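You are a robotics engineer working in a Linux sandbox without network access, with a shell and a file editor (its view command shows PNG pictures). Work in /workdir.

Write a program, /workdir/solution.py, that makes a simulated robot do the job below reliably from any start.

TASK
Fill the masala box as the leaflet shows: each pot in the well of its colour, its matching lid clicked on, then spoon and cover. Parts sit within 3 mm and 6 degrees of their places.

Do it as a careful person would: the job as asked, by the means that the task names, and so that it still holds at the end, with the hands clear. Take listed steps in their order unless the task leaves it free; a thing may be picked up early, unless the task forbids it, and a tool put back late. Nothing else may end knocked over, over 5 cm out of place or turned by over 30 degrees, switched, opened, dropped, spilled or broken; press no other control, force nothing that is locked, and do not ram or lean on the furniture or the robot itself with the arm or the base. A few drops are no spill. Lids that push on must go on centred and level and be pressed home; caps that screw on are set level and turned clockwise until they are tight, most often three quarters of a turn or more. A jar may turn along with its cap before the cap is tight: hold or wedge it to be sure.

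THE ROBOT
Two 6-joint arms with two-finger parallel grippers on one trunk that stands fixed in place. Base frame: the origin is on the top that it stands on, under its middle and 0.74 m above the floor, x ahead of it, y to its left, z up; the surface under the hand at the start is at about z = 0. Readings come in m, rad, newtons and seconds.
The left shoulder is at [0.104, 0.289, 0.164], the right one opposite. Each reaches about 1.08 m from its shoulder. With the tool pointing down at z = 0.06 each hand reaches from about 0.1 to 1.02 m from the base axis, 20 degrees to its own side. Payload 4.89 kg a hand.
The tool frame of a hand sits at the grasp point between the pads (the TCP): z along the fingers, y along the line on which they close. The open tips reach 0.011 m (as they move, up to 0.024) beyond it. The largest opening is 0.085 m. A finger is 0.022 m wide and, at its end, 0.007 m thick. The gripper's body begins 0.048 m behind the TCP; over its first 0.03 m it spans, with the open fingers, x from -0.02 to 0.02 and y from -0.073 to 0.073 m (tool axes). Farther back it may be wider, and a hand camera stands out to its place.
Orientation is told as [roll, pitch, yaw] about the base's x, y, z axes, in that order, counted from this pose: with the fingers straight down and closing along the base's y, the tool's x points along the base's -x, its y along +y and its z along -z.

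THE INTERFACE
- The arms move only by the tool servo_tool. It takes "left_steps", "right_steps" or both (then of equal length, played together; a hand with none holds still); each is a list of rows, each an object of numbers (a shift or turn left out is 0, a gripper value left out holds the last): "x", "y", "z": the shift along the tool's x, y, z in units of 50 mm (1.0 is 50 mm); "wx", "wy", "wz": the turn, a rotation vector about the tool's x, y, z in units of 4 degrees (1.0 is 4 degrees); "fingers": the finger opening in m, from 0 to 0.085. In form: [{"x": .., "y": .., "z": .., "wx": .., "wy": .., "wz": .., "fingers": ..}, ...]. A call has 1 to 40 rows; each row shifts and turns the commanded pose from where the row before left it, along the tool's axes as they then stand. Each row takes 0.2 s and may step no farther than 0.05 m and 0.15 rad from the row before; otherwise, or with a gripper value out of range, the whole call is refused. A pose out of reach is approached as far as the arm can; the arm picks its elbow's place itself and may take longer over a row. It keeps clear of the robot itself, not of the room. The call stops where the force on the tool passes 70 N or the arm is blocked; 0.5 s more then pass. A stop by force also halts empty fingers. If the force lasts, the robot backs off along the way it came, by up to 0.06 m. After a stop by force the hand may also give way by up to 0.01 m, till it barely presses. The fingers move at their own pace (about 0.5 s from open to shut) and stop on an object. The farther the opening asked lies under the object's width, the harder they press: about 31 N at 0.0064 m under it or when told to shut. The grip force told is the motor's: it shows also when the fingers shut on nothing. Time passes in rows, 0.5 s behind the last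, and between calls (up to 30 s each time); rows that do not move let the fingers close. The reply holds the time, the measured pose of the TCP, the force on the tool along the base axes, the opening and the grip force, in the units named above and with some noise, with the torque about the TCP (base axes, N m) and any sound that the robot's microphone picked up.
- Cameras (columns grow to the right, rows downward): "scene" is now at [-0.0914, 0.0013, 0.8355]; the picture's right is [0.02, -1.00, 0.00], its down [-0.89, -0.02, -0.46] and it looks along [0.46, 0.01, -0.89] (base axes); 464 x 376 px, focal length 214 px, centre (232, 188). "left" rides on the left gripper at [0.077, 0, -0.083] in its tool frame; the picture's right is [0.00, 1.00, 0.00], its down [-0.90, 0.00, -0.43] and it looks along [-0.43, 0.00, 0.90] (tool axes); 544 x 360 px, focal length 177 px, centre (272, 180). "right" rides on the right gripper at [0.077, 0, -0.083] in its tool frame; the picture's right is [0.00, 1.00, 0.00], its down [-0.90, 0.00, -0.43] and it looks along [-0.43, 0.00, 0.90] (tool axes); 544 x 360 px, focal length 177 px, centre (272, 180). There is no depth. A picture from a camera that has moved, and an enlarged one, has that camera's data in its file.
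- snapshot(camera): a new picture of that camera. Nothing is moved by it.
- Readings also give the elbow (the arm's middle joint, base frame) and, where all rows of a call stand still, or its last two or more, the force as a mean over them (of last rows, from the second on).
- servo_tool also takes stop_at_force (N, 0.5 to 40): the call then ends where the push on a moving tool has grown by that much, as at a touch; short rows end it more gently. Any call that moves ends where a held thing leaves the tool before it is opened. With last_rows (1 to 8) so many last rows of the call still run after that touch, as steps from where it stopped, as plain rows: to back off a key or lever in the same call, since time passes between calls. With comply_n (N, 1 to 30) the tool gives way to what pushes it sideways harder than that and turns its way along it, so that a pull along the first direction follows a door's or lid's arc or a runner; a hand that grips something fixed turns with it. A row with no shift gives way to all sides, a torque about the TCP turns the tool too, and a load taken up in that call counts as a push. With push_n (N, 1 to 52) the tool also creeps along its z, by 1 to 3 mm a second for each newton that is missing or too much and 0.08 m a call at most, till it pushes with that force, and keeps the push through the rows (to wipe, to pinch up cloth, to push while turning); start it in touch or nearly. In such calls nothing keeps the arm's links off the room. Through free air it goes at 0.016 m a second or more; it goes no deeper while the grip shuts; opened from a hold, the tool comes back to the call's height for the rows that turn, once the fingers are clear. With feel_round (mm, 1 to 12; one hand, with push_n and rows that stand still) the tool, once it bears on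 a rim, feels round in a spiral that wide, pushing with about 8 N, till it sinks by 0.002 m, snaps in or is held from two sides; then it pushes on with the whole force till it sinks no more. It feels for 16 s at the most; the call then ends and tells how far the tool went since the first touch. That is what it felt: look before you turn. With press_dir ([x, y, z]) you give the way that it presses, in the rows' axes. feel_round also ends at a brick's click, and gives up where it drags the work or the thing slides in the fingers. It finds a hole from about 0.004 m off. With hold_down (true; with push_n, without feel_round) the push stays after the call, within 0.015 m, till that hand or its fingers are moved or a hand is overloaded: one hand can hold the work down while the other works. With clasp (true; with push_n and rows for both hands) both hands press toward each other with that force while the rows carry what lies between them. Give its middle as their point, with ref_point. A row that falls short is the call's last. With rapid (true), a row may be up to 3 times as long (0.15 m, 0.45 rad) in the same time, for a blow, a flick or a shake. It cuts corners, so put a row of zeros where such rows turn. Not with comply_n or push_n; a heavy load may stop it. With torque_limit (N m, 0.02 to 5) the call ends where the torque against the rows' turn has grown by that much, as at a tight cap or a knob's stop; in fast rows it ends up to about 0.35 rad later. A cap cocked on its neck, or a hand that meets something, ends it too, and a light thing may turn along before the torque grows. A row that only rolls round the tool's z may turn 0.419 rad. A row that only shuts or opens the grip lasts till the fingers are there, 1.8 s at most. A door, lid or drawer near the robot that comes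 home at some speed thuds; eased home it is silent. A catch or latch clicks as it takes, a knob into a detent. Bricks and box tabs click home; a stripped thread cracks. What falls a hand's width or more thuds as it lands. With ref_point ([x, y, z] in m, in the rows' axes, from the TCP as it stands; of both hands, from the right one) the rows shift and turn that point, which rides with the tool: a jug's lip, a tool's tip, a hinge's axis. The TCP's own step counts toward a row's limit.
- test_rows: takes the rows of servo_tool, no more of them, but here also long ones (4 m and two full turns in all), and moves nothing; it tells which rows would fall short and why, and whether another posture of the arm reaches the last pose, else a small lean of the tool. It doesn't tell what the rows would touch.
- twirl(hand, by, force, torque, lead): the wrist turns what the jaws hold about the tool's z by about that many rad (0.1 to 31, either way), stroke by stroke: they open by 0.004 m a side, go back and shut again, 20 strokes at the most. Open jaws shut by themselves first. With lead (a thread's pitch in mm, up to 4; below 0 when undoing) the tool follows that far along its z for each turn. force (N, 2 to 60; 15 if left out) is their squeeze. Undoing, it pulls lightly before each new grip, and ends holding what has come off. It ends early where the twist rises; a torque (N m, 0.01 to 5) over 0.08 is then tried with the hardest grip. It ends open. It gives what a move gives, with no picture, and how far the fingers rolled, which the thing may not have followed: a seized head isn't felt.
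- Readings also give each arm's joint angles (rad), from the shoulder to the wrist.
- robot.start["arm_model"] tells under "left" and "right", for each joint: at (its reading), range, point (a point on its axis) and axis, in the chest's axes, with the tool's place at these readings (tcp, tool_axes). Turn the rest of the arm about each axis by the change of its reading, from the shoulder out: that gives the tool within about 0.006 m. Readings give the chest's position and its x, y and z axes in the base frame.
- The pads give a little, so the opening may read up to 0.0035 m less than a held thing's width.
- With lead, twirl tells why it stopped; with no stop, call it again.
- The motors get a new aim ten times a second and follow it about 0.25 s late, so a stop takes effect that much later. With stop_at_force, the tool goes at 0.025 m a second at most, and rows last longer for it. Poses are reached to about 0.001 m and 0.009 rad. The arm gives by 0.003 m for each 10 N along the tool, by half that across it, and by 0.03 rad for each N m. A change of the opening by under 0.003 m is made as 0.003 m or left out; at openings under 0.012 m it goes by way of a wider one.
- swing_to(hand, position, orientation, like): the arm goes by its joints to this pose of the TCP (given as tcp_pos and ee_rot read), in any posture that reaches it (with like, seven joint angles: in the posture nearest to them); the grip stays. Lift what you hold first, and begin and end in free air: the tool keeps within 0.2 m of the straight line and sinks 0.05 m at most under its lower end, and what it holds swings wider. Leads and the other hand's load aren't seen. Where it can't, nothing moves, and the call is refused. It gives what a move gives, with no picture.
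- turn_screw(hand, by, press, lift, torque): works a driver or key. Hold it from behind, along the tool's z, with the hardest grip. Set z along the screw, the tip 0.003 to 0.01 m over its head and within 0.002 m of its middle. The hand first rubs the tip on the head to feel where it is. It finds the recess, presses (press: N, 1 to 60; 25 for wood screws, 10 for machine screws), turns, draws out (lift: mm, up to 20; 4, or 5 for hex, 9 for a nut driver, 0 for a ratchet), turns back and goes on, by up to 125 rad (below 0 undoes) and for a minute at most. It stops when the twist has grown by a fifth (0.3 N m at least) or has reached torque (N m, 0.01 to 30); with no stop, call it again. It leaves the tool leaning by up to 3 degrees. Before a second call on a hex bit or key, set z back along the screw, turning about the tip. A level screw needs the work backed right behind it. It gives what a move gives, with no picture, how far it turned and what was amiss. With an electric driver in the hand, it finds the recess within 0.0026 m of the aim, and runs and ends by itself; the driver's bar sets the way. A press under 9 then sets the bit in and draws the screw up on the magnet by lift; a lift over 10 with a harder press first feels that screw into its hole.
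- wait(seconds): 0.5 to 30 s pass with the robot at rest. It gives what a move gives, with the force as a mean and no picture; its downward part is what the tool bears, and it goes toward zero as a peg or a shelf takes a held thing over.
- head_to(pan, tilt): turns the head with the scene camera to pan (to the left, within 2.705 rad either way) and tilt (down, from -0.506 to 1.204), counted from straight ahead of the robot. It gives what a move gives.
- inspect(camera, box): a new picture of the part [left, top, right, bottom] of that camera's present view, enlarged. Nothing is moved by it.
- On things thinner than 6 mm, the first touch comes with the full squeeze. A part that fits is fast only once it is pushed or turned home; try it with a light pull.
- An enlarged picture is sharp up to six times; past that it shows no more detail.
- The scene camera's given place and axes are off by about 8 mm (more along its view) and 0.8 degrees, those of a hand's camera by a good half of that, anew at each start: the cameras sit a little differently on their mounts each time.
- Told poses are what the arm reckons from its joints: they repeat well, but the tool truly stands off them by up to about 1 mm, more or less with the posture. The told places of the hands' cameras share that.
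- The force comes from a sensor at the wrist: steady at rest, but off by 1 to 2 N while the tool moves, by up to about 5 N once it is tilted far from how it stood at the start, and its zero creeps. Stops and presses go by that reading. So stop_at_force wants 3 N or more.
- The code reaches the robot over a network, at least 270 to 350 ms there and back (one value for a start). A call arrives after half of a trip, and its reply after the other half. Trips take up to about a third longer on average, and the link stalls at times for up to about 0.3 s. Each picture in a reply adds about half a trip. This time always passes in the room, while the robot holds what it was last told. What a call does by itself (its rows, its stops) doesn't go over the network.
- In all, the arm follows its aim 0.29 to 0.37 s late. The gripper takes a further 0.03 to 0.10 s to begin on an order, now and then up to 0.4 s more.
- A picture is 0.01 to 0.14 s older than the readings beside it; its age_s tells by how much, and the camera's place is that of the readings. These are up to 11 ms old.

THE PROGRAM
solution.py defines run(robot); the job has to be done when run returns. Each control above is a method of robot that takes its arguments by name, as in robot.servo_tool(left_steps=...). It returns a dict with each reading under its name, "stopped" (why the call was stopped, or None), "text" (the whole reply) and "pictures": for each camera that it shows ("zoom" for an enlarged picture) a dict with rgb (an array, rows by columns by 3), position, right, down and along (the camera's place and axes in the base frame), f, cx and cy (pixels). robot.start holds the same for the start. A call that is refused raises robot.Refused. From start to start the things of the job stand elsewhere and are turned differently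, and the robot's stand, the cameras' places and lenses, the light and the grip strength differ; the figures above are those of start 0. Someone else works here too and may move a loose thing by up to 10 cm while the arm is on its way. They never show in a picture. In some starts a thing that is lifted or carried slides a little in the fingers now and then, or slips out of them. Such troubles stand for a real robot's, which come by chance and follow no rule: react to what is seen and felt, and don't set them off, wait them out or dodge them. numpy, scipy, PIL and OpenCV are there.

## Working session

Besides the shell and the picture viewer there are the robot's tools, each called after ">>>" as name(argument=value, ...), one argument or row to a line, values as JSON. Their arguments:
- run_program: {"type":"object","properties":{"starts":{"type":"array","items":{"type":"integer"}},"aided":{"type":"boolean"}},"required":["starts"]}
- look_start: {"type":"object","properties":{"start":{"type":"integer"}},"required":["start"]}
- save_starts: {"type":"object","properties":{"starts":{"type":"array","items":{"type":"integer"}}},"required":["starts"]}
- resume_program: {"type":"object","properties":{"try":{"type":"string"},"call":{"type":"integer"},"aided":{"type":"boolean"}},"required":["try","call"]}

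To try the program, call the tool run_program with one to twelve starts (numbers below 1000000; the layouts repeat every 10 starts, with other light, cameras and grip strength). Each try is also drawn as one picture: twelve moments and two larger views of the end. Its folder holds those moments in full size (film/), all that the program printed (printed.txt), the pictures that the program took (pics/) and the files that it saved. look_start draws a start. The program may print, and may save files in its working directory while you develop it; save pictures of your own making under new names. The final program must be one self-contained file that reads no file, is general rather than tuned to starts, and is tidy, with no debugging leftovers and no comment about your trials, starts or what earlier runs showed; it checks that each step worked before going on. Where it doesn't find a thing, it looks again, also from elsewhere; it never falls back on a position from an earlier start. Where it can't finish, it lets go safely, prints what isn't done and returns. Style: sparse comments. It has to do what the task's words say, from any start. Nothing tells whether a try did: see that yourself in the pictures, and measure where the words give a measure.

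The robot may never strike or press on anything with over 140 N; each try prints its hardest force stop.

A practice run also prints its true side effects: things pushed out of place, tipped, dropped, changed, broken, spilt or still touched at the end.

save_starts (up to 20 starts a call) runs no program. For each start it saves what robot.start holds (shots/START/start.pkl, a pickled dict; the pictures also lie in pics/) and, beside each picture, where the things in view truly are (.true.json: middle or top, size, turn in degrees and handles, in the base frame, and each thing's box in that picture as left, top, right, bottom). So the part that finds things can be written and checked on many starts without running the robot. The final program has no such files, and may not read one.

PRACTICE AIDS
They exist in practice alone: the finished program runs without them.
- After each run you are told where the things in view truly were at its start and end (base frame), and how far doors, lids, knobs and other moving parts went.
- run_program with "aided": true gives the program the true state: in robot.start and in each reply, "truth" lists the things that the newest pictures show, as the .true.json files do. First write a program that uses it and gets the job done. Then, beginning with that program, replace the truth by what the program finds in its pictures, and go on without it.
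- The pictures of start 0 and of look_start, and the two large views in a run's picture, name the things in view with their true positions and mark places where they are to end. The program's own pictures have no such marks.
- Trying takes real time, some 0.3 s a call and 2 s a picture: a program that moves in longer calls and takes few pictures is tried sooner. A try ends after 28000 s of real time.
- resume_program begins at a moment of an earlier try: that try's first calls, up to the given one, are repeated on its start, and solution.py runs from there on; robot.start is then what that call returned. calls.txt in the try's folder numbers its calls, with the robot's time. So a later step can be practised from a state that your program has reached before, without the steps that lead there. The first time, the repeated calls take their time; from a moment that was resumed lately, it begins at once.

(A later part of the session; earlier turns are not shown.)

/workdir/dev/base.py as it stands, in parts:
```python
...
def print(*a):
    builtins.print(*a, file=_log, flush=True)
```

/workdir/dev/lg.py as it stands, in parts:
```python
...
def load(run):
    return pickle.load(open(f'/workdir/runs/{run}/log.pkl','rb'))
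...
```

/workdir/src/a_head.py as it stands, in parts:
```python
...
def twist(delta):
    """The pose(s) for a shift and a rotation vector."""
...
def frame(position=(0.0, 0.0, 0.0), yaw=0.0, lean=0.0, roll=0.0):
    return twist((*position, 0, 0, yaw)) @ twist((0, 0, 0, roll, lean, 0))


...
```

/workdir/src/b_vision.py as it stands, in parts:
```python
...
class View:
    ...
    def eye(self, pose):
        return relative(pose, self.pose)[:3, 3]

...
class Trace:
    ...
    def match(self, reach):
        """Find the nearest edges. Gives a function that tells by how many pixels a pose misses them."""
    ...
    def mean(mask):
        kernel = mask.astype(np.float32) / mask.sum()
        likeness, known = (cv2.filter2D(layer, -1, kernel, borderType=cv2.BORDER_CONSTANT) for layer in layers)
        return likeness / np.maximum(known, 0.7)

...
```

```bash
cd /workdir; cat src/a_head.py; cat dev/mk.sh dev/sum.sh dev/wrap.py dev/show.sh dev/ed.py
```

```text
"""Fill a masala box as its leaflet shows: pots, lids, spoon, cover.

Poses are 4x4 matrices in the base frame. A part's frame lies at the middle of its underside.
A hand's frame lies at the TCP, with z up the tool and x pointing away from the camera.
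"""
import contextlib
import copy
import itertools
from collections import namedtuple

import cv2
import numpy as np
from scipy.optimize import least_squares, linear_sum_assignment
from scipy.spatial import KDTree
from scipy.spatial.transform import Rotation

UP = np.array([0.0, 0.0, 1.0])
TOOL_AXES = np.array([-1.0, 1.0, -1.0])

# The wells in the leaflet's order, in the frame of the box.
WELLS = {"yellow": (-0.066, 0.070), "red": (0.0, 0.070), "green": (0.066, 0.070), "brown": (-0.066, 0.004),
         "black": (0.0, 0.004), "white": (0.066, 0.004), "pink": (-0.066, -0.062)}
WELL_RADIUS, BLOCK_HALF, BLOCK_TOP, BOX_HALF, PLINTH_TOP = 0.0238, 0.103, 0.038, 0.113, 0.020
SLOT, SLOT_HALF, RAIL_TOP = (0.035, -0.066), (0.0558, 0.0155), 0.043
BAND = 0.0229, 0.0324
CUP_AT, CUP_RADIUS, BAR_HALF, BAR_HEIGHT = 0.038, 0.012, 0.006, 0.012
COVER_TOP, WINDOW_HALF, KNOB_RADIUS = 0.058, 0.088, 0.015
TRAY_HALF, TRAY_RIM = (0.150, 0.161), 0.012
CARRY = 0.083  # carried things pass at this height
SIDE_REACH = 0.64  # the hands take nothing that lies farther out to the side
SURE = 0.42  # the least support for an outline that is really there
STEEP = 0.62  # a part that is held at a greater angle cannot be set into the box
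SIDEWAYS = 1.35  # a part that is held at a greater angle can be passed to the other hand
PATIENCE = 9  # setbacks with one part before the job is given up

# Colours as (log brightness, log red/green, log blue/green), counted from the block's wood.
WOOD = (4.85, 0.24, -0.38)
SPICES = {"yellow": (-0.58, 0.09, -1.45), "red": (-0.93, 0.89, -0.01), "green": (-0.74, -0.36, -0.26),
          "brown": (-0.69, 0.12, -0.05), "black": (-1.36, -0.10, 0.32), "white": (0.40, -0.20, 0.34),
          "pink": (-0.09, 0.10, 0.31)}
PAINTS = {"yellow": (-0.08, -0.02, -0.78), "red": (-0.51, 0.89, 0.27), "green": (-0.47, -0.78, -0.19),
          "brown": (-0.68, 0.08, 0.14), "black": (-0.79, -0.20, 0.36), "white": (0.40, -0.20, 0.34),
          "pink": (0.04, 0.24, 0.52)}


class Setback(Exception):
    """A step did not go as it should."""


class NoWay(Setback):
    """The hand has no room or reach for a step."""


# Poses

def twist(delta):
    """The pose(s) for a shift and a rotation vector."""
    delta = np.asarray(delta, float)
    pose = np.tile(np.eye(4), delta.shape[:-1] + (1, 1))
    pose[..., :3, :3] = Rotation.from_rotvec(delta[..., 3:]).as_matrix()
    pose[..., :3, 3] = delta[..., :3]
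    return pose


def frame(position=(0.0, 0.0, 0.0), yaw=0.0, lean=0.0, roll=0.0):
    return twist((*position, 0, 0, yaw)) @ twist((0, 0, 0, roll, lean, 0))


def relative(a, b):
    return np.linalg.inv(a) @ b


def offset(a, b):
    """Shift and rotation vector from pose a to pose b, along a's axes."""
    step = relative(a, b)
    return np.r_[step[:3, 3], Rotation.from_matrix(step[:3, :3]).as_rotvec()]


def shifted(pose, by):
    moved = pose.copy()
    moved[:3, 3] += by
    return moved


def raised(pose, by):
    return shifted(pose, by * UP)


def apply(pose, points):
    return np.asarray(points, float) @ np.swapaxes(pose[..., :3, :3], -1, -2) + pose[..., None, :3, 3]


def heading(pose):
    return np.arctan2(pose[1, 0] - pose[0, 1], pose[0, 0] + pose[1, 1])


def leaning(pose):
    """The lean and roll that `frame` takes."""
    return offset(levelled(pose), pose)[[4, 3]]


def tilt(pose):
    return np.arccos(np.clip(pose[2, 2], -1, 1))


def pitch(pose):
    return np.arctan2(pose[0, 2], pose[2, 2])


def levelled(pose, z=None):
    return frame((*pose[:2, 3], pose[2, 3] if z is None else z), heading(pose))


def apart(a, b):
    return np.hypot(*(a[:2, 3] - b[:2, 3]))


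def wrap(angle):
    return (angle + np.pi) % (2 * np.pi) - np.pi


# Outlines: rows of a point and its tangent, in the part's frame, as seen from the point `eye`.

def ring(radius, z, count=36, centre=(0.0, 0.0), facing=None, eye=None):
    angle = np.arange(count) * 2 * np.pi / count
    out = np.column_stack([np.cos(angle), np.sin(angle), np.zeros(count)])
    curve = np.hstack([(*centre, z) + radius * out, out[:, (1, 0, 2)] * (-1, 1, 0)])
    if facing:
        sight = eye - curve[:, :3]
        curve = curve[facing * ((out * sight).sum(1) / np.linalg.norm(sight, axis=1) - 0.08) > 0]
    return curve


def line(a, b, count):
    a, b = np.array(a, float), np.array(b, float)
    share = (np.arange(count)[:, None] + 0.5) / count
    return np.c_[a + share * (b - a), np.tile((b - a) / np.linalg.norm(b - a), (count, 1))]


def rectangle(half, z, spacing, centre=(0.0, 0.0)):
    corners = [np.r_[centre + np.multiply(half, s), z] for s in ((1, 1), (-1, 1), (-1, -1), (1, -1), (1, 1))]
    return np.vstack([line(a, b, round(np.linalg.norm(b - a) / spacing) + 1) for a, b in itertools.pairwise(corners)])


def flanks(kind, eye):
    """The two lines in which the wall of a pot or lid ends, if it is seen from the side."""
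    distance = np.hypot(*eye[:2])
    if distance < 1.2 * abs(eye[2]) + kind.radius:
        return []
    angles = np.arctan2(eye[1], eye[0]) + np.arccos(kind.radius / distance) * np.array([-1, 1])
    return [line((x, y, 0.002), (x, y, kind.height - 0.001), round(kind.height / 0.003))
            for x, y in kind.radius * np.c_[np.cos(angles), np.sin(angles)]]


def pot_outline(eye):
    if eye[2] > POT.height + 0.015:
        near, far = [(0.0212, POT.height), (POT.radius, 0.0035)], [(0.0228, 0.0463), (0.0212, 0.0402)]
    else:
        near, far = [(POT.radius, POT.height), (0.021, 0)], [(0.0215, 0.0005)] * int(eye[2] < -0.015)
    near += [(POT.radius, z) for z in BAND]
    return np.vstack([ring(radius, z, 48, facing=facing, eye=eye)
                      for facing, rings in ((1, near), (-1, far)) for radius, z in rings] + flanks(POT, eye))


def lid_outline(eye):
    if eye[2] > LID.height + 0.01:
        rings = [(LID.radius, 0.0107, 64, None), (0.025, LID.height, 24, None), (LID.radius, 0, 64, 1)]
    elif eye[2] < -0.01:
        rings = [(LID.radius, 0, 64, None), (0.0235, 0, 40, None), (0.0235, 0.01, 48, -1), (LID.radius, 0.011, 64, 1)]
    else:
        rings = [(LID.radius, z, 64, 1) for z in (0, LID.height)]
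    return np.vstack([ring(radius, z, count, facing=facing, eye=eye) for radius, z, count, facing in rings]
                     + flanks(LID, eye))


def spoon_outline(eye):
    above = eye[2] > 0
    curves = [ring(radius, above * SPOON.height, 24, (CUP_AT, 0)) for radius in (CUP_RADIUS, 0.010)[:1 + above]]
    for y in (-BAR_HALF, BAR_HALF):
        z = 0.001 if (eye[1] / y > 1) == above else BAR_HEIGHT - 0.001
        curves.append(line((0.003 - SPOON.radius, y, z), (CUP_AT - 0.015, y, z), 24))
    z = 0.001 if (eye[0] < -SPOON.radius) == above else BAR_HEIGHT - 0.001
    return np.vstack(curves + [line((-SPOON.radius, -0.004, z), (-SPOON.radius, 0.004, z), 6)])


def cover_outline(eye):
    return np.vstack([rectangle(0.1123, COVER_TOP, 0.009), rectangle(0.1038, COVER_TOP, 0.018),
                      rectangle(WINDOW_HALF, COVER_TOP + 0.001, 0.007), ring(KNOB_RADIUS, 0.0804)])


def tray_outline(eye):
    return rectangle(TRAY_HALF, TRAY_RIM, 0.01)


def box_outline(eye, contents=()):
    rails = [line((SLOT[0] - SLOT_HALF[0], y, RAIL_TOP), (SLOT[0] + SLOT_HALF[0], y, RAIL_TOP), 16)
             for middle in (SLOT[1] - SLOT_HALF[1], SLOT[1] + SLOT_HALF[1])
             for y in [middle + np.sign(middle - eye[1]) * 0.0017]]
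    curve = np.vstack([ring(WELL_RADIUS, BLOCK_TOP, 24, centre) for centre in WELLS.values()]
                      + [rectangle(BLOCK_HALF, BLOCK_TOP, 0.006)] + rails)
    for part in contents:
        centre, top = part.seated[:2, 3], part.seated[2, 3] + part.kind.height - 0.0013
        sight = eye - curve[:, :3]
        run = sight[:, :2] * ((top - curve[:, 2]) / sight[:, 2]).clip(1e-6)[:, None]
        share = (((centre - curve[:, :2]) * run).sum(1) / (run * run).sum(1)).clip(0, 1)
        clear = np.linalg.norm(curve[:, :2] + share[:, None] * run - centre, axis=1) > part.kind.radius + 0.002
        curve = np.vstack([curve[clear], ring(part.kind.radius, top, 16, centre)])
    return curve


# width: between the fingers; hold: the height at which they take the part; depth: how far their tips pass it;
# seat: the part's height in the box; astray: how much higher it may be let go; rim: its height where it just misses;
# turns: the number of headings in which it fits.
Kind = namedtuple("Kind", "name outline radius height width hold depth seat astray rim turns")
POT = Kind("pot", pot_outline, 0.0229, 0.046, 0.046, 0.036, 0.01, PLINTH_TOP, 0.006, BLOCK_TOP, 24)
LID = Kind("lid", lid_outline, 0.0263, 0.012, 0.0526, 0.0065, 0.0045, 0.058, 0.003, 0.066, 24)
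SPOON = Kind("spoon", spoon_outline, 0.05, 0.014, 2 * BAR_HALF, 0.009, 0.0028, BLOCK_TOP, 0.003, RAIL_TOP, 1)
COVER = Kind("cover", cover_outline, 0.16, 0.083, 2 * KNOB_RADIUS, 0.072, 0.008, PLINTH_TOP, 0.004, BLOCK_TOP, 4)


# Solids: clouds of points in the part's frame.

def drum(radius, height, centre=(0.0, 0.0)):
    return np.vstack([ring(radius, z, 16, centre)[:, :3] for z in (0, height)])


def brick(low, high):
    return np.array(list(itertools.product(*zip(low, high))))


def slab(half, z, spacing, centre=(0.0, 0.0)):
    insets = np.arange(0, np.min(half) - 0.001, spacing)
    return np.vstack([rectangle(np.subtract(half, inset), z, spacing, centre)[:, :3] for inset in insets])


def pieces(kind):
    """The convex pieces of a part that block the view."""
    if kind is SPOON:
        return [brick((-kind.radius, -0.008, 0), (CUP_AT, 0.008, 0.014)), drum(0.014, 0.015, (CUP_AT, 0))]
    if kind is COVER:
        side = brick((WINDOW_HALF - 0.002, -BOX_HALF, 0), (BOX_HALF + 0.002, BOX_HALF, COVER_TOP))
        return [apply(frame(yaw=k * np.pi / 2), side) for k in range(4)] + [drum(0.017, 0.025) + COVER_TOP * UP]
    return [drum(kind.radius + 0.002, kind.height + 0.001)]


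def skin(kind):
    """Points all over a part."""
    if kind is SPOON:
        return np.vstack([slab((kind.radius, BAR_HALF), z, 0.004) for z in (0, BAR_HEIGHT)]
                         + [drum(CUP_RADIUS, kind.height, (CUP_AT, 0))])
    if kind is COVER:
        return np.vstack([slab(BOX_HALF, COVER_TOP, 0.008), drum(KNOB_RADIUS, kind.height)])
    wall = [ring(kind.radius, z, 48)[:, :3] for z in np.linspace(0, kind.height, int(kind.height / 0.008) + 1)]
    return np.vstack(wall + [drum(kind.radius - inset, kind.height) for inset in (0.006, 0.012)])


# Patterns: where on a map a thing shows its colour, and where it does not.

def square(x, y, half):
    return (np.abs(x) < np.ravel(half)[0]) & (np.abs(y) < np.ravel(half)[-1])


def box_masks(x, y):
    block = square(x, y, BLOCK_HALF)
    holes = np.any([(np.hypot(x - a, y - b) < WELL_RADIUS) | square(x - a, y - b + 0.031, (0.023, 0.006))
                    for a, b in WELLS.values()], axis=0)
    return block & ~holes, holes | (square(x, y, BLOCK_HALF + 0.01) & ~block)


def spoon_masks(x, y):
    def grown(by):
        return (np.hypot(x - CUP_AT, y) < CUP_RADIUS + by) | square(x + 0.01, y, (0.04 + by, BAR_HALF + by))
    return grown(0) & (np.hypot(x - CUP_AT, y) > 0.008), grown(0.012) & ~grown(0.005)


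def cover_masks(x, y):
    return (square(x, y, BOX_HALF) & ~square(x, y, WINDOW_HALF),
            square(x, y, 0.05) | (square(x, y, BOX_HALF + 0.04) & ~square(x, y, BOX_HALF + 0.02)))


def tray_masks(x, y):
    inside = square(x, y, TRAY_HALF)
    return inside & ~square(x, y, np.subtract(TRAY_HALF, 0.02)), square(x, y, np.add(TRAY_HALF, 0.015)) & ~inside


Pattern = namedtuple("Pattern", "name masks colour height size step period")
BOX_PATTERN = Pattern("box", box_masks, (0, 0, 0), BLOCK_TOP, 0.17, 0.004, 2 * np.pi)
SPOON_PATTERN = Pattern("spoon", spoon_masks, (-0.1, 0, 0.05), BAR_HEIGHT, 0.065, 0.002, 2 * np.pi)
COVER_PATTERN = Pattern("cover", cover_masks, (-0.75, 0.15, 0.08), COVER_TOP, 0.22, 0.004, np.pi / 2)
TRAY_PATTERN = Pattern("tray", tray_masks, (0.25, -0.17, 0.30), TRAY_RIM, 0.25, 0.004, np.pi)
#!/bin/bash
# mk.sh [extra files...] : build solution.py
cd /workdir; cat src/a_head.py src/b_vision.py src/c_arm.py "$@" > solution.py; python3 -m py_compile solution.py && wc -l solution.py
#!/bin/bash
# sum.sh RUN start... : the main events
r=$1; shift
for s in "$@"; do echo "--- $s"; grep -E "DROPPED|SEARCH|SETBACK|hand_over|put_back|SLID|Trace|Error${MORE:+|$MORE}" /workdir/runs/${r}_start$s/dev.txt | grep -v "on purpose" | sed -E 's/([0-9])\.[0-9]([,)])/\1\2/g; s/ views \[([0-9]+)[^]]*\]/ v\1/; s/ +/ /g' | cut -c1-${W:-170}; done


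# ---- dev only ----
import pickle as _pickle, traceback as _tb, builtins as _bi, time as _time
_log = open("dev.txt", "w"); _views = []; _state = dict(n=0, t=0.0, truth={}); _fits = []; _dumps = []
def log(*a):
    _bi.print(f"[{_state['n']} {_state['t']:.0f}s]", *a, file=_log, flush=True)
def mm(v): return "(" + ",".join("%.1f" % (x * 1e3) for x in np.ravel(v)) + ")"
def ps(p): return "None" if p is None else mm(p[:3, 3]) + "y%.1f t%.1f" % (np.degrees(heading(p)), np.degrees(tilt(p)))
class Spy:
    def __init__(s, robot):
        s._r = robot; s.start = robot.start; s.Refused = robot.Refused; s._see(robot.start)
        if "left" not in robot.start.get("pictures", {}) or "scene" not in robot.start["pictures"]:
            s.start = {**robot.start, **robot.wait(seconds=0.5)}
            s.start["pictures"] = {c: robot.snapshot(camera=c)["pictures"][c] for c in ("scene", "left", "right")}; _state["n"] += 4
    def _see(s, r):
        _state["t"] = r.get("time_s", _state["t"])
        for t in r.get("truth", []) or []: _state["truth"][t["name"]] = t
    def __getattr__(s, name):
        def call(**k):
            r = getattr(s._r, name)(**k); _state["n"] += 1; s._see(r)
            if name == "servo_tool":
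                side = "left" if "left_steps" in k else "right"
                opts = " ".join(f"{a}={np.round(b, 2)}" for a, b in k.items() if not a.endswith("_steps"))
                extra = {a[:40]: str(b)[:90] for a, b in r.items() if a not in s.start and a != "truth" and "joints allow" not in a and "mean force" not in a and not a.startswith("stopped in")}
                log("   mv", side[0], len(k[side + "_steps"]), opts, mm(r[side + "_tcp_pos"]), "%.2f %.2f %.2f" % tuple(r[side + "_ee_rot"]), "F", r[side + "_wrist_force"], "gap", r[side + "_finger_gap"], r[side + "_grasp_force"], ("STOP " + r["stopped"].split(": ", 1)[-1][:90].replace("the force on the tool changed by as much as was asked; the commanded pose now lies on the ", "touch")) if r["stopped"] else "", extra or "")
            elif name == "test_rows" and "fall short" in r["text"]:
                log("   test", r["text"][:160].replace("\n", " "))
            return r
        return call
_look = Arm.look
def _spy_look(self, *a, **k):
    view = _look(self, *a, **k)
    view.n = _state["n"]
    _views.append(dict(n=view.n, side=self.side, jpg=cv2.imencode(".png", view.rgb)[1], told=view.told.copy(), f=view.focus, c=view.centre + 0.5, hand=self.pose.copy(), gap=self.gap, mount=self.camera.mount.copy(), wood=self.camera.wood.copy(), truth=dict(_state["truth"])))
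    return view
Arm.look = _spy_look
_fit = fit
def fit(views, outline, pose, *a, **k):
    out = _fit(views, outline, pose, *a, **k)
    n = [getattr(v, "n", -1) for v in views]; seen = traces(views, outline, out[0])
    _fits.append(dict(n=n[0] if len(n) == 1 else tuple(n), kind=outline.__name__, guess=pose.copy(), pose=out[0].copy(), q=out[1], args=a, kw=k, points=seen[0].points if seen else np.zeros((0, 3)), free=np.packbits(views[0].free > 0.5)))
    log("    fit" if len(n) > 1 else "  fit", n[0] if len(n) == 1 else len(n), outline.__name__[:-8], ps(out[0]), "q%.2f" % out[1], "n%d" % sum(len(t.points) for t in seen), "moved", mm((out[0] - pose)[:3, 3]))
    return out
_track = track
def track(views, outline, pose, *a, **k):
    out = _track(views, outline, pose, *a, **k)
    log("  track", getattr(views[0], "n", -1), outline.__name__[:-8], ps(out[0]), "q%.2f" % out[1], "moved", mm((out[0] - pose)[:3, 3]))
    return out
def _setback(self, *a):
    Exception.__init__(self, *a); log("SETBACK", *a)
Setback.__init__ = _setback
_jobs = []
def _hook(name, after=None):
    old = getattr(Job, name)
    def new(self, *a, **k):
        if not _jobs: _jobs.append(self)
        if after is None: log("==", name, *[x for x in a if isinstance(x, (Part, int))])
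        t = _time.process_time(); out = old(self, *a, **k)
        if after: after(self, out, _time.process_time() - t, *a)
        return out
    setattr(Job, name, new)
for _n in ("attend", "click", "adjust", "survey", "audit", "put_back", "hunt", "hand_over"): _hook(_n)
def _name(part):
    N = dict(zip(WELLS, ("turmeric", "chilli", "fenugreek", "cumin", "mustard", "salt", "rock salt")))
    return {"pot": N.get(part.colour, "") + " pot", "lid": part.colour + " spice lid", "spoon": "wooden spice spoon", "cover": "masala box cover"}[part.kind.name]
def _truth(part):
    t = _state["truth"].get(_name(part))
    return "" if t is None else "true %s f%.0f y%.0f t%.0f" % (mm(t["centre"]), 1e3 * t["foot_top_z"][0], t["yaw"], t["tilt"])
def _mid(part, pose): return mm(apply(pose, [part.kind.height / 2 * UP])) + "t%.0f" % np.degrees(tilt(pose))
_hook("adjust", lambda j, o, t, n: log(" calib %.0fs" % t, j.arm.side, mm(offset(np.eye(4), j.arm.camera.mount)), ps(j.box), np.round(j.arm.camera.wood, 2)))
_hook("take_stock", lambda j, o, t, v: log(" stock %.0fs" % t, "tray", ps(j.tray), "lost:", "; ".join(str(p) for p in j.small if p.lost)))
_hook("search", lambda j, o, t, part, centre, half: log(" SEARCH %.0fs" % t, part, mm(centre), half, "views", _last[0], len(o), *[_mid(part, p) for p in o[:2]], _truth(part)))
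_last = [0]
_hook("look_round", lambda j, o, t, *a: _last.__setitem__(0, [v.n for v in o]))
_ch = Job.choose
def _choose(arm, part, ways, points, *a):
    t = _time.process_time(); o = _ch(arm, part, ways, points, *a)
    log(" chose %.0fs" % (_time.process_time() - t), arm.side, ps(o), "room", mm(clearance(o, part.fingers, points)), "r", mm(np.linalg.norm(arm.wrist(o))), "rel %.0f" % np.degrees(pitch(relative(o, part.pose))))
    return o
Job.choose = staticmethod(_choose)
_wu = Job.weigh_up
def _weigh(self, part, view):
    old = part.held; _wu(self, part, view); d = offset(old, part.held)
    log(" SLID" if np.linalg.norm(d[:3]) > 0.002 or np.linalg.norm(d[3:]) > 0.05 else " held", part, mm(d), _truth(part))
Job.weigh_up = _weigh
_lw = Job.lower
def _lower(self, part, seat):
    arm = self.arm
    log(" over", part, mm(offset(seat, arm.pose @ part.held)[:2])); _lw(self, part, seat); log(" down", part, mm(offset(seat, arm.pose @ part.held)))
Job.lower = _lower
_hook("examine", lambda j, o, t, part: log(" SEATED", part, mm((part.seated - part.seat)[:3, 3]), "y%.1f" % np.degrees(heading(part.seated)), _truth(part)))
_LIMIT = 2600
_att = Job.attend
def _attend(self, part):
    if _state["t"] > _LIMIT or part.setbacks > 5: raise Setback("dev limit")
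    return _att(self, part)
Job.attend = _attend
_run = run
def run(robot):
    try:
        _run(Spy(robot))
    except Exception:
        log(_tb.format_exc()); _bi.print("CRASH", _tb.format_exc()[-500:])
    finally:
        _pickle.dump(dict(views=_views, fits=_fits, dumps=_dumps), open("views.pkl", "wb"))
#!/bin/bash
sed -E 's/  mv / mv /; s/\{"?.?(left|right)(_mean| joints).*$//; s/stopped in row ([0-9]+) \([a-z]+ hand\): the force on the tool changed.*/STOP row \1/; s/\{.name.: [^,]*, //; s/.size.: \[[^]]*\], //; s/ +/ /g' "$@"
H,V,A,J=('/workdir/src/'+f for f in ('a_head.py','b_vision.py','c_arm.py','d_job.py'))
def sub(f,a,b):
    s=open(f).read(); assert s.count(a)==1,(f,a,s.count(a)); open(f,'w').write(s.replace(a,b))
```

```bash
cd /workdir; for s in 207 200; do echo "=== $s"; n=$(grep -n "== attend spoon" runs/026_start$s/dev.txt | head -1 | cut -d: -f1); tail -n +$n runs/026_start$s/dev.txt | grep -v " fit " | dev/show.sh | cut -c1-230 | head -48; done
```

```text
=== 207
[311 611s] == attend spoon
[312 611s] chose 0s left (283.6,358.5,36.1)y-0.1 t18.9 room (12.6) r (308.3) rel -19
[313 616s] mv l 17 (301.1,357.6,104.7) -0.00 0.33 -0.00 F [-0.7, 0.9, -0.5] gap 0.028 0.1 
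[315 620s] mv l 2 stop_at_force=5 (285.2,357.6,58.3) -0.00 0.33 -0.00 F [-1.1, 0.4, -0.1] gap 0.028 0.1 
[316 622s] mv l 8 stop_at_force=4 (285.2,357.7,36.0) -0.00 0.33 -0.00 F [-1.0, 0.9, -0.1] gap 0.028 0.1 
[317 622s] SETBACK the spoon is not where it was
[318 625s] mv l 5 (301.1,358.1,105.0) 0.00 0.33 0.01 F [-0.7, 0.3, -0.7] gap 0.028 0.0 
[318 625s] == attend spoon
[318 625s] == survey 1
[318 625s] == audit
[319 629s] mv l 15 (342.6,-56.5,179.2) 0.01 0.01 0.40 F [-0.1, 0.4, 1.0] gap 0.0851 0.0 
[321 633s] mv l 14 (336.8,-80.9,178.8) -0.00 0.00 -0.90 F [0.5, 0.0, 0.7] gap 0.0851 0.0 
[322 633s] track 320 box (323.3,-63.7,0.0)y-90.1 t0.0 q0.74 moved (-0.2,0.1,0.0)
[324 638s] mv l 10 (168.5,203.9,189.0) -0.01 0.35 -1.11 F [0.6, 0.5, 0.5] gap 0.0851 0.1 
[327 641s] mv l 9 (281.5,324.6,189.4) 0.00 0.35 -0.40 F [-0.8, 0.8, -0.1] gap 0.0851 0.2 
[330 645s] mv l 10 (277.3,522.6,189.9) -0.00 0.35 0.45 F [-1.4, 0.2, -0.5] gap 0.0851 0.0 
[333 648s] mv l 6 (449.2,578.8,189.9) 0.00 0.10 0.39 F [0.0, -0.1, 0.3] gap 0.0851 0.1 
[336 651s] mv l 9 (475.2,351.7,190.0) 0.00 0.10 -0.16 F [0.2, 0.2, 0.5] gap 0.0851 0.1 
[337 651s] stock 4s tray (352.8,241.5,0.0)y0.1 t0.0 lost: 
[338 651s] chose 0s left (302.1,301.7,34.8)y0.9 t9.7 room (12.1) r (306.6) rel -10
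[339 659s] mv l 7 (311.1,300.9,105.7) 0.00 0.17 0.01 F [-0.2, 0.4, 0.4] gap 0.028 0.1 
[341 663s] mv l 2 stop_at_force=5 (302.9,301.6,57.4) 0.00 0.17 0.01 F [0.0, 0.4, 0.8] gap 0.028 0.0 
[342 665s] mv l 8 stop_at_force=4 (303.1,301.5,35.6) -0.01 0.17 0.02 F [-0.1, 0.1, 1.1] gap 0.028 0.0 
[344 667s] mv l 1 (303.2,301.6,35.6) -0.01 0.17 0.02 F [-0.4, 0.2, 0.7] gap 0.0119 43.8 
[345 669s] mv l 5 (311.6,301.2,106.8) -0.00 0.17 0.02 F [-0.2, 0.1, 0.2] gap 0.0119 44.3 
[346 669s] chose 0s left (257.4,-99.2,70.1)y-89.8 t9.7 room (2.0) r (594.1) rel -10
[347 674s] mv l 19 (258.1,-154.8,114.0) -0.01 0.17 -1.57 F [1.1, 0.6, 1.2] gap 0.0119 43.8 
[348 674s] track 348 spoon (257.1,-153.3,82.3)y-89.9 t0.0 q0.51 moved (-0.1,-0.3,-0.1)
[348 674s] held spoon (0.3,-0.1,-0.1,-0.0,-0.0,3.1) true (257.0,-153.0,90.0) f83 y-90 t0
[348 674s] track 348 box (323.1,-64.4,0.0)y-90.0 t0.0 q0.71 moved (-0.1,-0.7,0.0)
[349 676s] mv l 2 (257.6,-100.9,114.5) -0.01 0.17 -1.57 F [0.7, 0.0, 1.0] gap 0.0119 44.3 
[350 678s] mv l 1 (259.2,-101.0,114.6) -0.01 0.17 -1.57 F [0.7, 0.2, 1.0] gap 0.0119 44.1 
[350 678s] over spoon (0.3,1.0)
[351 682s] mv l 16 stop_at_force=7 (259.4,-101.4,73.9) -0.01 0.17 -1.57 F [0.6, 0.5, 1.5] gap 0.0119 43.9 STOP touch 
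[352 682s] track 352 spoon (258.9,-100.0,41.9)y-90.0 t0.1 q0.70 moved (0.2,-0.2,0.0)
[352 682s] held spoon (0.2,0.2,0.0,-0.0,0.0,-2.7) true (259.0,-100.0,50.0) f42 y-90 t1
[353 700s] mv l 3 push_n=8 feel_round=2 press_dir=[-0.17 0. 0.99] (258.5,-105.3,68.5) -0.01 0.20 -1.58 F [0.0, -0.7, 5.9] gap 0.0119 44.7 {'the left tool went since the first touch': '[-0.0011, -0.0039, -0.0049]'}
[353 700s] down spoon (3.6,0.6,-1.3,0.6,33.7,-10.8)
[354 701s] mv l 1 (258.4,-105.3,68.5) -0.00 0.20 -1.58 F [0.8, 0.4, 0.8] gap 0.0276 0.0 
[355 703s] mv l 3 (258.7,-114.2,137.0) -0.00 0.20 -1.56 F [1.0, 0.4, 0.2] gap 0.0276 0.0 
[356 703s] track 356 box (323.3,-64.9,0.0)y-90.0 t0.0 q0.69 moved (0.2,-0.5,0.0)
[356 703s] SEATED spoon (2.6,1.0,0.0) y-0.6 true (258.0,-103.0,45.0) f38 y-91 t0
[356 703s] == audit
[357 708s] mv l 18 (342.9,-56.6,179.2) 0.00 0.01 0.41 F [-0.1, -0.1, 0.8] gap 0.0851 0.1 
[359 713s] mv l 14 (336.7,-80.8,178.8) 0.00 0.00 -0.89 F [0.5, 0.3, 1.2] gap 0.0851 0.0 
[360 713s] track 358 box (323.0,-64.5,0.0)y-90.1 t0.0 q0.74 moved (-0.2,0.4,0.0)
[360 713s] == attend cover
[361 718s] mv l 16 (459.7,286.2,449.1) 0.00 0.00 0.01 F [0.2, 0.0, 1.2] gap 0.0851 0.1 
=== 200
[322 656s] == attend spoon
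[323 656s] chose 0s left (284.5,406.7,36.6)y-0.6 t18.9 room (13.1) r (303.1) rel -19
[324 660s] mv l 12 (301.5,407.3,105.3) -0.00 0.32 -0.01 F [-0.2, -0.9, -0.2] gap 0.0279 0.0 
[326 664s] mv l 2 stop_at_force=5 (286.1,407.5,57.8) -0.00 0.33 -0.00 F [-0.2, -0.9, -1.2] gap 0.0279 0.1 
[327 666s] mv l 8 stop_at_force=4 (286.1,407.0,35.5) -0.00 0.33 -0.00 F [-0.5, -1.4, -0.3] gap 0.0279 0.1 
[329 668s] mv l 1 (286.2,407.0,35.6) -0.00 0.33 -0.00 F [-0.8, -1.6, -0.2] gap 0.012 27.1 
[330 670s] mv l 5 (301.7,406.8,105.1) -0.00 0.33 -0.00 F [0.2, -1.1, -1.5] gap 0.012 26.9 
[331 670s] chose 0s left (292.5,56.9,70.1)y-178.2 t18.7 room (1.5) r (397.7) rel -19
[332 679s] mv l 36 (238.4,55.5,114.9) -0.00 0.33 -3.11 F [0.5, -0.3, -0.1] gap 0.012 27.0 
[333 679s] track 333 spoon (243.3,55.3,84.7)y-178.1 t0.3 q0.48 moved (0.2,0.0,1.1)
[333 679s] held spoon (-0.2,-0.0,1.1,-0.0,0.0,-0.9) true (243.0,56.0,91.0) f83 y-178 t0
[333 679s] track 333 box (331.1,-7.4,0.0)y-178.3 t0.0 q0.64 moved (-0.3,0.3,0.0)
[334 681s] mv l 2 (292.0,58.3,113.6) -0.00 0.33 -3.11 F [1.1, 0.4, 0.2] gap 0.012 27.0 
[335 683s] mv l 1 (293.0,57.2,113.4) -0.00 0.33 -3.11 F [0.6, -0.1, -0.3] gap 0.012 27.4 
[335 683s] over spoon (-0.4,0.4)
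[336 687s] mv l 16 stop_at_force=7 (294.2,56.5,73.9) -0.00 0.33 -3.11 F [1.3, 0.9, -0.1] gap 0.012 26.6 STOP touch 
[337 687s] track 337 spoon (298.6,56.1,43.6)y-178.1 t0.3 q0.61 moved (-0.3,-0.0,-0.0)
[337 687s] held spoon (0.3,0.0,-0.0,-0.0,0.0,0.6) true (298.0,57.0,50.0) f41 y-178 t1
[337 687s] SETBACK the spoon did not go in
[338 690s] mv l 5 (277.8,56.4,143.3) -0.00 0.32 -3.11 F [0.9, 0.3, 0.2] gap 0.012 27.0 
[338 690s] == attend spoon
[339 690s] chose 0s left (292.5,57.4,69.0)y-178.3 t18.7 room (0.4) r (397.1) rel -19
[340 692s] mv l 4 (237.3,56.5,113.5) -0.00 0.33 -3.12 F [1.7, 0.6, 0.5] gap 0.012 27.6 
[341 692s] track 341 spoon (242.0,56.1,83.2)y-178.0 t0.1 q0.43 moved (0.4,-0.0,-0.0)
[341 692s] held spoon (-0.4,0.0,-0.0,0.0,0.0,9.8) true (242.0,57.0,89.0) f81 y-179 t1
[341 692s] track 341 box (330.8,-7.5,0.0)y-178.3 t0.0 q0.64 moved (-0.3,-0.0,0.0)
[342 694s] mv l 2 (290.9,58.2,113.7) 0.00 0.32 -3.12 F [1.1, 0.3, 0.4] gap 0.012 27.0 
[342 694s] over spoon (0.3,-0.3)
[343 698s] mv l 16 stop_at_force=7 (291.9,57.8,69.2) 0.00 0.32 -3.12 F [1.0, 0.7, 6.3] gap 0.012 26.8 
[343 698s] down spoon (-0.6,0.1,0.6,3.1,-5.1,0.1)
[344 700s] mv l 1 (291.8,57.8,69.3) 0.00 0.32 -3.12 F [0.5, -0.1, 0.2] gap 0.0279 0.1 
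[345 702s] mv l 3 (275.8,57.7,135.6) 0.00 0.32 -3.12 F [0.6, 0.1, 0.0] gap 0.0279 0.0 
[346 702s] track 346 box (330.9,-7.5,0.0)y-178.3 t0.0 q0.65 moved (0.2,0.0,0.0)
[346 702s] SEATED spoon (-2.2,0.4,-0.0) y-0.8 true (296.0,58.0,45.0) f38 y-179 t0
[346 702s] == audit
[347 710s] mv l 33 (347.4,0.9,179.5) -0.00 0.01 0.39 F [0.2, -0.4, 0.1] gap 0.0851 0.1 
[349 715s] mv l 14 (342.6,-22.3,179.2) -0.00 0.00 -0.90 F [0.5, 0.0, -0.7] gap 0.0851 0.0 
[350 715s] track 348 box (331.2,-7.6,0.0)y-178.3 t0.0 q0.71 moved (0.3,-0.1,0.0)
[350 715s] == attend cover
[351 720s] mv l 14 (460.0,286.5,448.6) -0.00 0.00 -0.01 F [0.0, -0.8, -0.1] gap 0.0851 0.1 
[352 724s] mv r 14 (390.7,-291.0,233.8) -0.00 0.15 -0.00 F [0.7, -0.5, 0.4] gap 0.0851 0.1 
[354 724s] chose 0s right (354.3,-297.1,87.4)y-0.2 t0.0 room (67.0) r (318.7) rel 0
[355 728s] mv r 5 (354.5,-296.5,159.1) -0.00 -0.00 -0.00 F [0.7, -0.4, 0.6] gap 0.046 0.2 
[357 732s] mv r 2 stop_at_force=5 (354.4,-296.5,109.7) -0.00 -0.00 0.00 F [0.1, -0.5, 0.4] gap 0.046 0.1 
[358 734s] mv r 8 stop_at_force=4 (354.4,-296.5,88.0) -0.00 0.00 0.00 F [0.4, -0.3, 0.8] gap 0.046 0.1 
[360 736s] mv r 1 (354.3,-296.5,88.2) -0.00 0.00 0.00 F [-0.6, -0.4, 1.6] gap 0.03 26.7 
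[361 738s] mv r 5 (354.3,-296.7,159.7) -0.00 -0.00 0.00 F [-0.2, -0.2, -5.1] gap 0.03 26.9 
[362 738s] chose 0s right (331.6,-7.5,107.8)y2.2 t0.1 room (14.3) r (493.9) rel -0
```

```bash
cd /workdir; for s in 200 201 202 203 204 205 206 207 208 209 213 218; do echo "== $s"; grep -E "(over|down|SEATED) (spoon|cover)" runs/026_start$s/dev.txt | cut -c1-150; done
```

```text
== 200
[335 683s]  over spoon (-0.4,0.4)
[342 694s]  over spoon (0.3,-0.3)
[343 698s]  down spoon (-0.6,0.1,0.6,3.1,-5.1,0.1)
[346 702s]  SEATED spoon (-2.2,0.4,-0.0) y-0.8 true (296.0,58.0,45.0) f38 y-179 t0
[366 746s]  over cover (-0.4,0.5)
[367 751s]  down cover (-0.5,0.2,0.1,-0.0,-0.6,5.2)
[370 754s]  SEATED cover (0.8,-0.7,0.0) y0.7 true (330.0,-7.0,62.0) f20 y-88 t0
== 201
[337 665s]  over spoon (0.5,-0.2)
[338 669s]  down spoon (-0.4,-0.1,0.1,-5.3,-1.3,2.2)
[341 672s]  SEATED spoon (-0.2,-0.2,0.0) y0.5 true (271.0,-69.0,45.0) f38 y96 t0
[360 711s]  over cover (-0.1,-0.0)
[361 717s]  down cover (0.1,-0.6,-0.1,-0.8,-3.1,-0.2)
[364 720s]  SEATED cover (-0.7,-0.1,0.0) y-0.1 true (209.0,-111.0,62.0) f20 y95 t0
== 202
[327 615s]  over spoon (0.7,-0.6)
[328 620s]  down spoon (0.8,-0.0,-0.0,-1.8,-0.5,-1.7)
[331 623s]  SEATED spoon (0.7,0.3,0.0) y-0.2 true (221.0,-141.0,45.0) f38 y-70 t0
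[350 663s]  over cover (-0.2,0.3)
[351 669s]  down cover (-0.6,0.0,-0.2,0.5,2.8,-4.5)
[354 672s]  SEATED cover (0.8,-0.3,0.0) y-0.4 true (270.0,-86.0,62.0) f20 y110 t0
== 203
[424 826s]  over spoon (-0.3,-0.0)
[425 831s]  down spoon (-0.1,0.1,0.5,2.0,-0.7,-0.1)
[428 834s]  SEATED spoon (0.3,0.2,0.0) y0.2 true (227.0,50.0,45.0) f38 y-86 t0
[447 872s]  over cover (-0.4,0.1)
[448 878s]  down cover (-0.0,0.4,-0.2,1.6,4.8,-0.2)
[451 881s]  SEATED cover (0.3,0.1,0.0) y0.1 true (291.0,89.0,62.0) f20 y-87 t0
== 204
[331 656s]  over spoon (-0.5,-0.4)
[332 661s]  down spoon (0.8,0.9,0.6,2.7,-2.2,2.6)
[335 664s]  SEATED spoon (0.7,0.5,0.0) y0.2 true (267.0,42.0,45.0) f38 y-85 t0
[354 703s]  over cover (-0.3,0.1)
[355 709s]  down cover (-0.2,-0.0,-0.2,2.1,-1.8,-4.8)
[358 712s]  SEATED cover (0.1,-0.7,0.0) y-0.2 true (329.0,82.0,62.0) f20 y95 t0
== 205
[337 628s]  over spoon (-0.7,0.5)
[338 633s]  down spoon (0.1,0.4,0.7,1.6,-0.6,-0.4)
[341 636s]  SEATED spoon (0.3,0.6,0.0) y0.3 true (193.0,-83.0,45.0) f38 y-82 t0
[360 673s]  over cover (-0.3,-0.4)
[361 679s]  down cover (-0.3,-0.9,-0.3,-1.8,-3.2,-1.8)
[364 682s]  SEATED cover (0.4,-1.2,0.0) y0.1 true (252.0,-40.0,62.0) f20 y-82 t0
== 206
[358 690s]  over spoon (-0.7,-0.0)
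[359 694s]  down spoon (-1.0,-0.4,1.1,-4.6,-1.9,2.9)
[362 697s]  SEATED spoon (-0.8,-0.3,0.0) y-0.1 true (272.0,9.0,45.0) f38 y86 t0
[382 740s]  over cover (0.5,-0.2)
[383 745s]  down cover (0.5,-0.5,-0.3,4.5,1.1,-2.1)
[386 748s]  SEATED cover (0.1,-0.1,0.0) y-0.0 true (204.0,-21.0,62.0) f20 y-4 t0
== 207
[350 678s]  over spoon (0.3,1.0)
[353 700s]  down spoon (3.6,0.6,-1.3,0.6,33.7,-10.8)
[356 703s]  SEATED spoon (2.6,1.0,0.0) y-0.6 true (258.0,-103.0,45.0) f38 y-91 t0
[375 743s]  over cover (0.2,0.0)
[376 749s]  down cover (0.2,0.1,-0.3,-1.5,1.4,-1.2)
[379 752s]  SEATED cover (-0.0,-0.5,0.0) y0.3 true (323.0,-66.0,62.0) f20 y90 t0
== 208
[328 664s]  over spoon (0.3,-0.3)
[329 668s]  down spoon (0.8,-0.1,-1.2,1.1,2.3,-2.8)
[332 672s]  SEATED spoon (0.2,-0.2,0.0) y0.6 true (347.0,13.0,45.0) f38 y99 t0
[352 712s]  over cover (0.9,0.1)
[353 718s]  down cover (0.9,0.1,-0.3,-0.1,-1.6,5.4)
[356 721s]  SEATED cover (0.8,-0.4,0.0) y0.1 true (287.0,-31.0,62.0) f20 y-81 t0
== 209
[335 628s]  over spoon (-0.0,-0.6)
[336 633s]  down spoon (0.1,-0.6,1.8,-1.7,-5.0,1.0)
[339 636s]  SEATED spoon (0.2,-0.3,0.0) y0.1 true (252.0,33.0,45.0) f38 y-87 t0
[359 674s]  over cover (0.5,-0.2)
[360 680s]  down cover (1.7,0.4,-0.3,-1.1,-1.6,1.9)
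[363 683s]  SEATED cover (-0.6,1.0,0.0) y0.3 true (317.0,72.0,62.0) f20 y-176 t0
== 213
[338 647s]  over spoon (-0.3,-0.1)
[339 651s]  down spoon (0.1,0.7,0.5,1.9,5.0,-1.7)
[342 654s]  SEATED spoon (0.3,0.8,0.0) y0.2 true (228.0,50.0,45.0) f38 y-86 t0
[361 694s]  over cover (-0.3,-0.2)
[362 699s]  down cover (-0.2,-0.2,-0.1,1.1,0.8,0.8)
[365 702s]  SEATED cover (0.4,-0.7,-0.0) y0.2 true (291.0,89.0,62.0) f20 y-86 t0
== 218
[408 805s]  over spoon (0.9,-0.4)
[409 809s]  down spoon (0.5,-0.9,-0.4,0.3,-1.0,-2.2)
[412 813s]  SEATED spoon (-0.2,-1.0,0.0) y0.1 true (348.0,13.0,45.0) f38 y98 t0
[431 852s]  over cover (-0.1,-0.3)
[432 858s]  down cover (-0.1,-0.9,-0.2,-0.6,0.6,1.9)
[435 861s]  SEATED cover (-0.2,-1.0,0.0) y-0.0 true (287.0,-31.0,62.0) f20 y-82 t0
```

```bash
cd /workdir; cat > dev/bias.py <<'E'
import sys,re,pickle,numpy as np
sys.path.insert(0,'/workdir')
exec(open('/workdir/src/a_head.py').read())
EYE = frame((-0.077, 0, 0.083), np.pi / 2) @ twist((0, 0, 0, np.radians(154.46), 0, 0))
np.set_printoptions(precision=2,suppress=True,linewidth=200)
for s in sys.argv[2:]:
    d=f'/workdir/runs/{sys.argv[1]}_start{s}/'
    V=pickle.load(open(d+'views.pkl','rb'))['views']
    mv=[]
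    for l in open(d+'dev.txt'):
        m=re.match(r'\[(\d+) \d+s\]\s+mv (\w) \d+ .*?\(([-\d.]+),([-\d.]+),([-\d.]+)\)',l)
        if m: mv.append((int(m[1]),m[2],np.array([float(m[i]) for i in (3,4,5)])))
    for side in 'lr':
        A=[];b=[];N=[]
        for v in V:
            if v['side'][0]!=side: continue
            p=[m for m in mv if m[1]==side and m[0]<v['n']][-1][2]
            R=v['hand'][:3,:3]
            A.append(np.c_[np.eye(3),R]); b.append(v['hand'][:3,3]*1e3-p); N.append(v['n'])
        A=np.array(A);b=np.array(b)
        x,*_=np.linalg.lstsq(A.reshape(-1,6),b.ravel(),rcond=None)
        res=b-A@x
        print(s,side,len(b),'mean',b.mean(0),'sd',b.std(0),'| base',x[:3],'tool',x[3:],'res',res.std(0),np.abs(res).max(0))
E
python3 dev/bias.py 026 200 201 202 203 204 205 206 207 208 209 213 218
```

```text
200 l 84 mean [-0.83  0.03 -0.1 ] sd [1.11 1.01 0.47] | base [ 0.77 -0.55 -0.59] tool [-2.32  0.08  0.33] res [0.17 0.18 0.18] [0.83 0.54 0.66]
200 r 11 mean [ 0.61 -0.26 -0.35] sd [0.22 0.19 0.17] | base [ 0.63 -0.48  0.53] tool [ 0.01  0.27 -0.88] res [0.18 0.17 0.17] [0.5  0.3  0.35]
201 l 82 mean [ 0.62 -0.1  -0.06] sd [0.19 0.19 0.22] | base [ 0.78 -0.06 -0.44] tool [-0.21 -0.08  0.37] res [0.18 0.16 0.22] [0.72 0.37 0.58]
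201 r 11 mean [ 0.64  0.13 -0.17] sd [0.21 0.26 0.19] | base [0.63 0.21 0.61] tool [ 0.03 -0.1  -0.77] res [0.19 0.27 0.19] [0.37 0.74 0.36]
202 l 79 mean [-1.09 -1.09  0.11] sd [0.25 0.27 0.21] | base [-0.73 -1.1  -1.05] tool [-0.5  -0.01  1.14] res [0.17 0.19 0.2 ] [0.47 0.49 0.47]
202 r 11 mean [-0.47 -0.84  0.14] sd [0.16 0.17 0.22] | base [-0.4  -0.78  1.2 ] tool [ 0.03 -0.06 -1.06] res [0.15 0.16 0.21] [0.35 0.29 0.45]
203 l 111 mean [-0.16  1.21 -0.03] sd [0.24 0.22 0.21] | base [ 0.02  1.25 -0.77] tool [-0.34 -0.06  0.71] res [0.19 0.16 0.21] [0.56 0.6  0.86]
203 r 11 mean [ 0.04  0.77 -0.05] sd [0.18 0.11 0.15] | base [-0.04  0.9  -0.29] tool [ 0.09 -0.17  0.24] res [0.15 0.1  0.16] [0.3  0.15 0.25]
204 l 81 mean [-0.58 -0.78 -0.37] sd [0.17 0.19 0.18] | base [-0.56 -0.77 -0.67] tool [-0.06 -0.02  0.3 ] res [0.17 0.18 0.18] [0.39 0.5  0.46]
204 r 11 mean [-0.26 -0.61 -0.06] sd [0.16 0.21 0.17] | base [-0.21 -0.55 -0.37] tool [-0.1  -0.07  0.3 ] res [0.16 0.2  0.17] [0.27 0.32 0.43]
205 l 82 mean [-1.18 -0.44  0.09] sd [0.26 0.25 0.24] | base [-0.93 -0.36 -0.89] tool [-0.39 -0.07  0.97] res [0.18 0.17 0.24] [0.52 0.49 0.87]
205 r 11 mean [-0.52 -0.35  0.07] sd [0.1  0.09 0.12] | base [-0.52 -0.31  0.25] tool [ 0.01 -0.05 -0.18] res [0.11 0.08 0.12] [0.18 0.19 0.27]
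206 l 90 mean [-0.48  1.14 -0.25] sd [0.21 0.31 0.22] | base [-0.09  1.04 -0.52] tool [-0.52  0.06  0.23] res [0.17 0.18 0.2 ] [0.44 0.51 0.53]
206 r 11 mean [-2.79  0.77 -0.03] sd [0.84 1.7  0.24] | base [-0.08  0.79  1.26] tool [-3.27 -0.04 -1.39] res [0.12 0.1  0.12] [0.2  0.19 0.24]
207 l 90 mean [-1.01  0.95  0.23] sd [0.24 0.3  0.2 ] | base [-0.69  0.94 -0.85] tool [-0.46  0.02  1.07] res [0.16 0.2  0.2 ] [0.46 0.62 0.63]
207 r 11 mean [-0.51  0.66  0.02] sd [0.18 0.16 0.14] | base [-0.47  0.55 -1.42] tool [-0.12  0.13  1.44] res [0.14 0.15 0.14] [0.32 0.27 0.26]
208 l 80 mean [ 0.78 -0.75 -0.16] sd [0.21 0.22 0.19] | base [ 1.01 -0.73 -0.74] tool [-0.32 -0.05  0.57] res [0.18 0.17 0.18] [0.59 0.52 0.54]
208 r 11 mean [ 0.74 -0.47 -0.2 ] sd [0.24 0.14 0.19] | base [ 0.75 -0.4   2.34] tool [ 0.07 -0.08 -2.54] res [0.18 0.15 0.19] [0.35 0.26 0.42]
209 l 82 mean [-0.77  0.64 -0.06] sd [0.23 0.21 0.22] | base [-0.63  0.53 -0.77] tool [-0.28  0.11  0.69] res [0.18 0.18 0.22] [0.49 0.46 0.6 ]
209 r 11 mean [-0.46  0.32  0.25] sd [0.14 0.15 0.31] | base [-0.36  0.45  0.4 ] tool [-0.11 -0.15 -0.15] res [0.11 0.13 0.31] [0.17 0.37 0.88]
213 l 82 mean [-0.18  1.02 -0.02] sd [0.25 0.21 0.19] | base [ 0.    1.02 -0.89] tool [-0.32 -0.05  0.86] res [0.18 0.18 0.19] [0.54 0.56 0.64]
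213 r 11 mean [-0.01  0.68  0.06] sd [0.14 0.12 0.18] | base [-0.07  0.67 -1.25] tool [0.03 0.   1.31] res [0.12 0.11 0.18] [0.2  0.25 0.33]
218 l 106 mean [-0.17  1.11 -0.18] sd [0.21 0.23 0.17] | base [ 0.03  1.05 -0.81] tool [-0.31  0.06  0.62] res [0.18 0.16 0.18] [0.51 0.44 0.68]
218 r 11 mean [ 0.02  0.76 -0.18] sd [0.16 0.15 0.2 ] | base [-0.08  0.73 -0.51] tool [0.11 0.03 0.33] res [0.14 0.15 0.2 ] [0.26 0.36 0.44]
```

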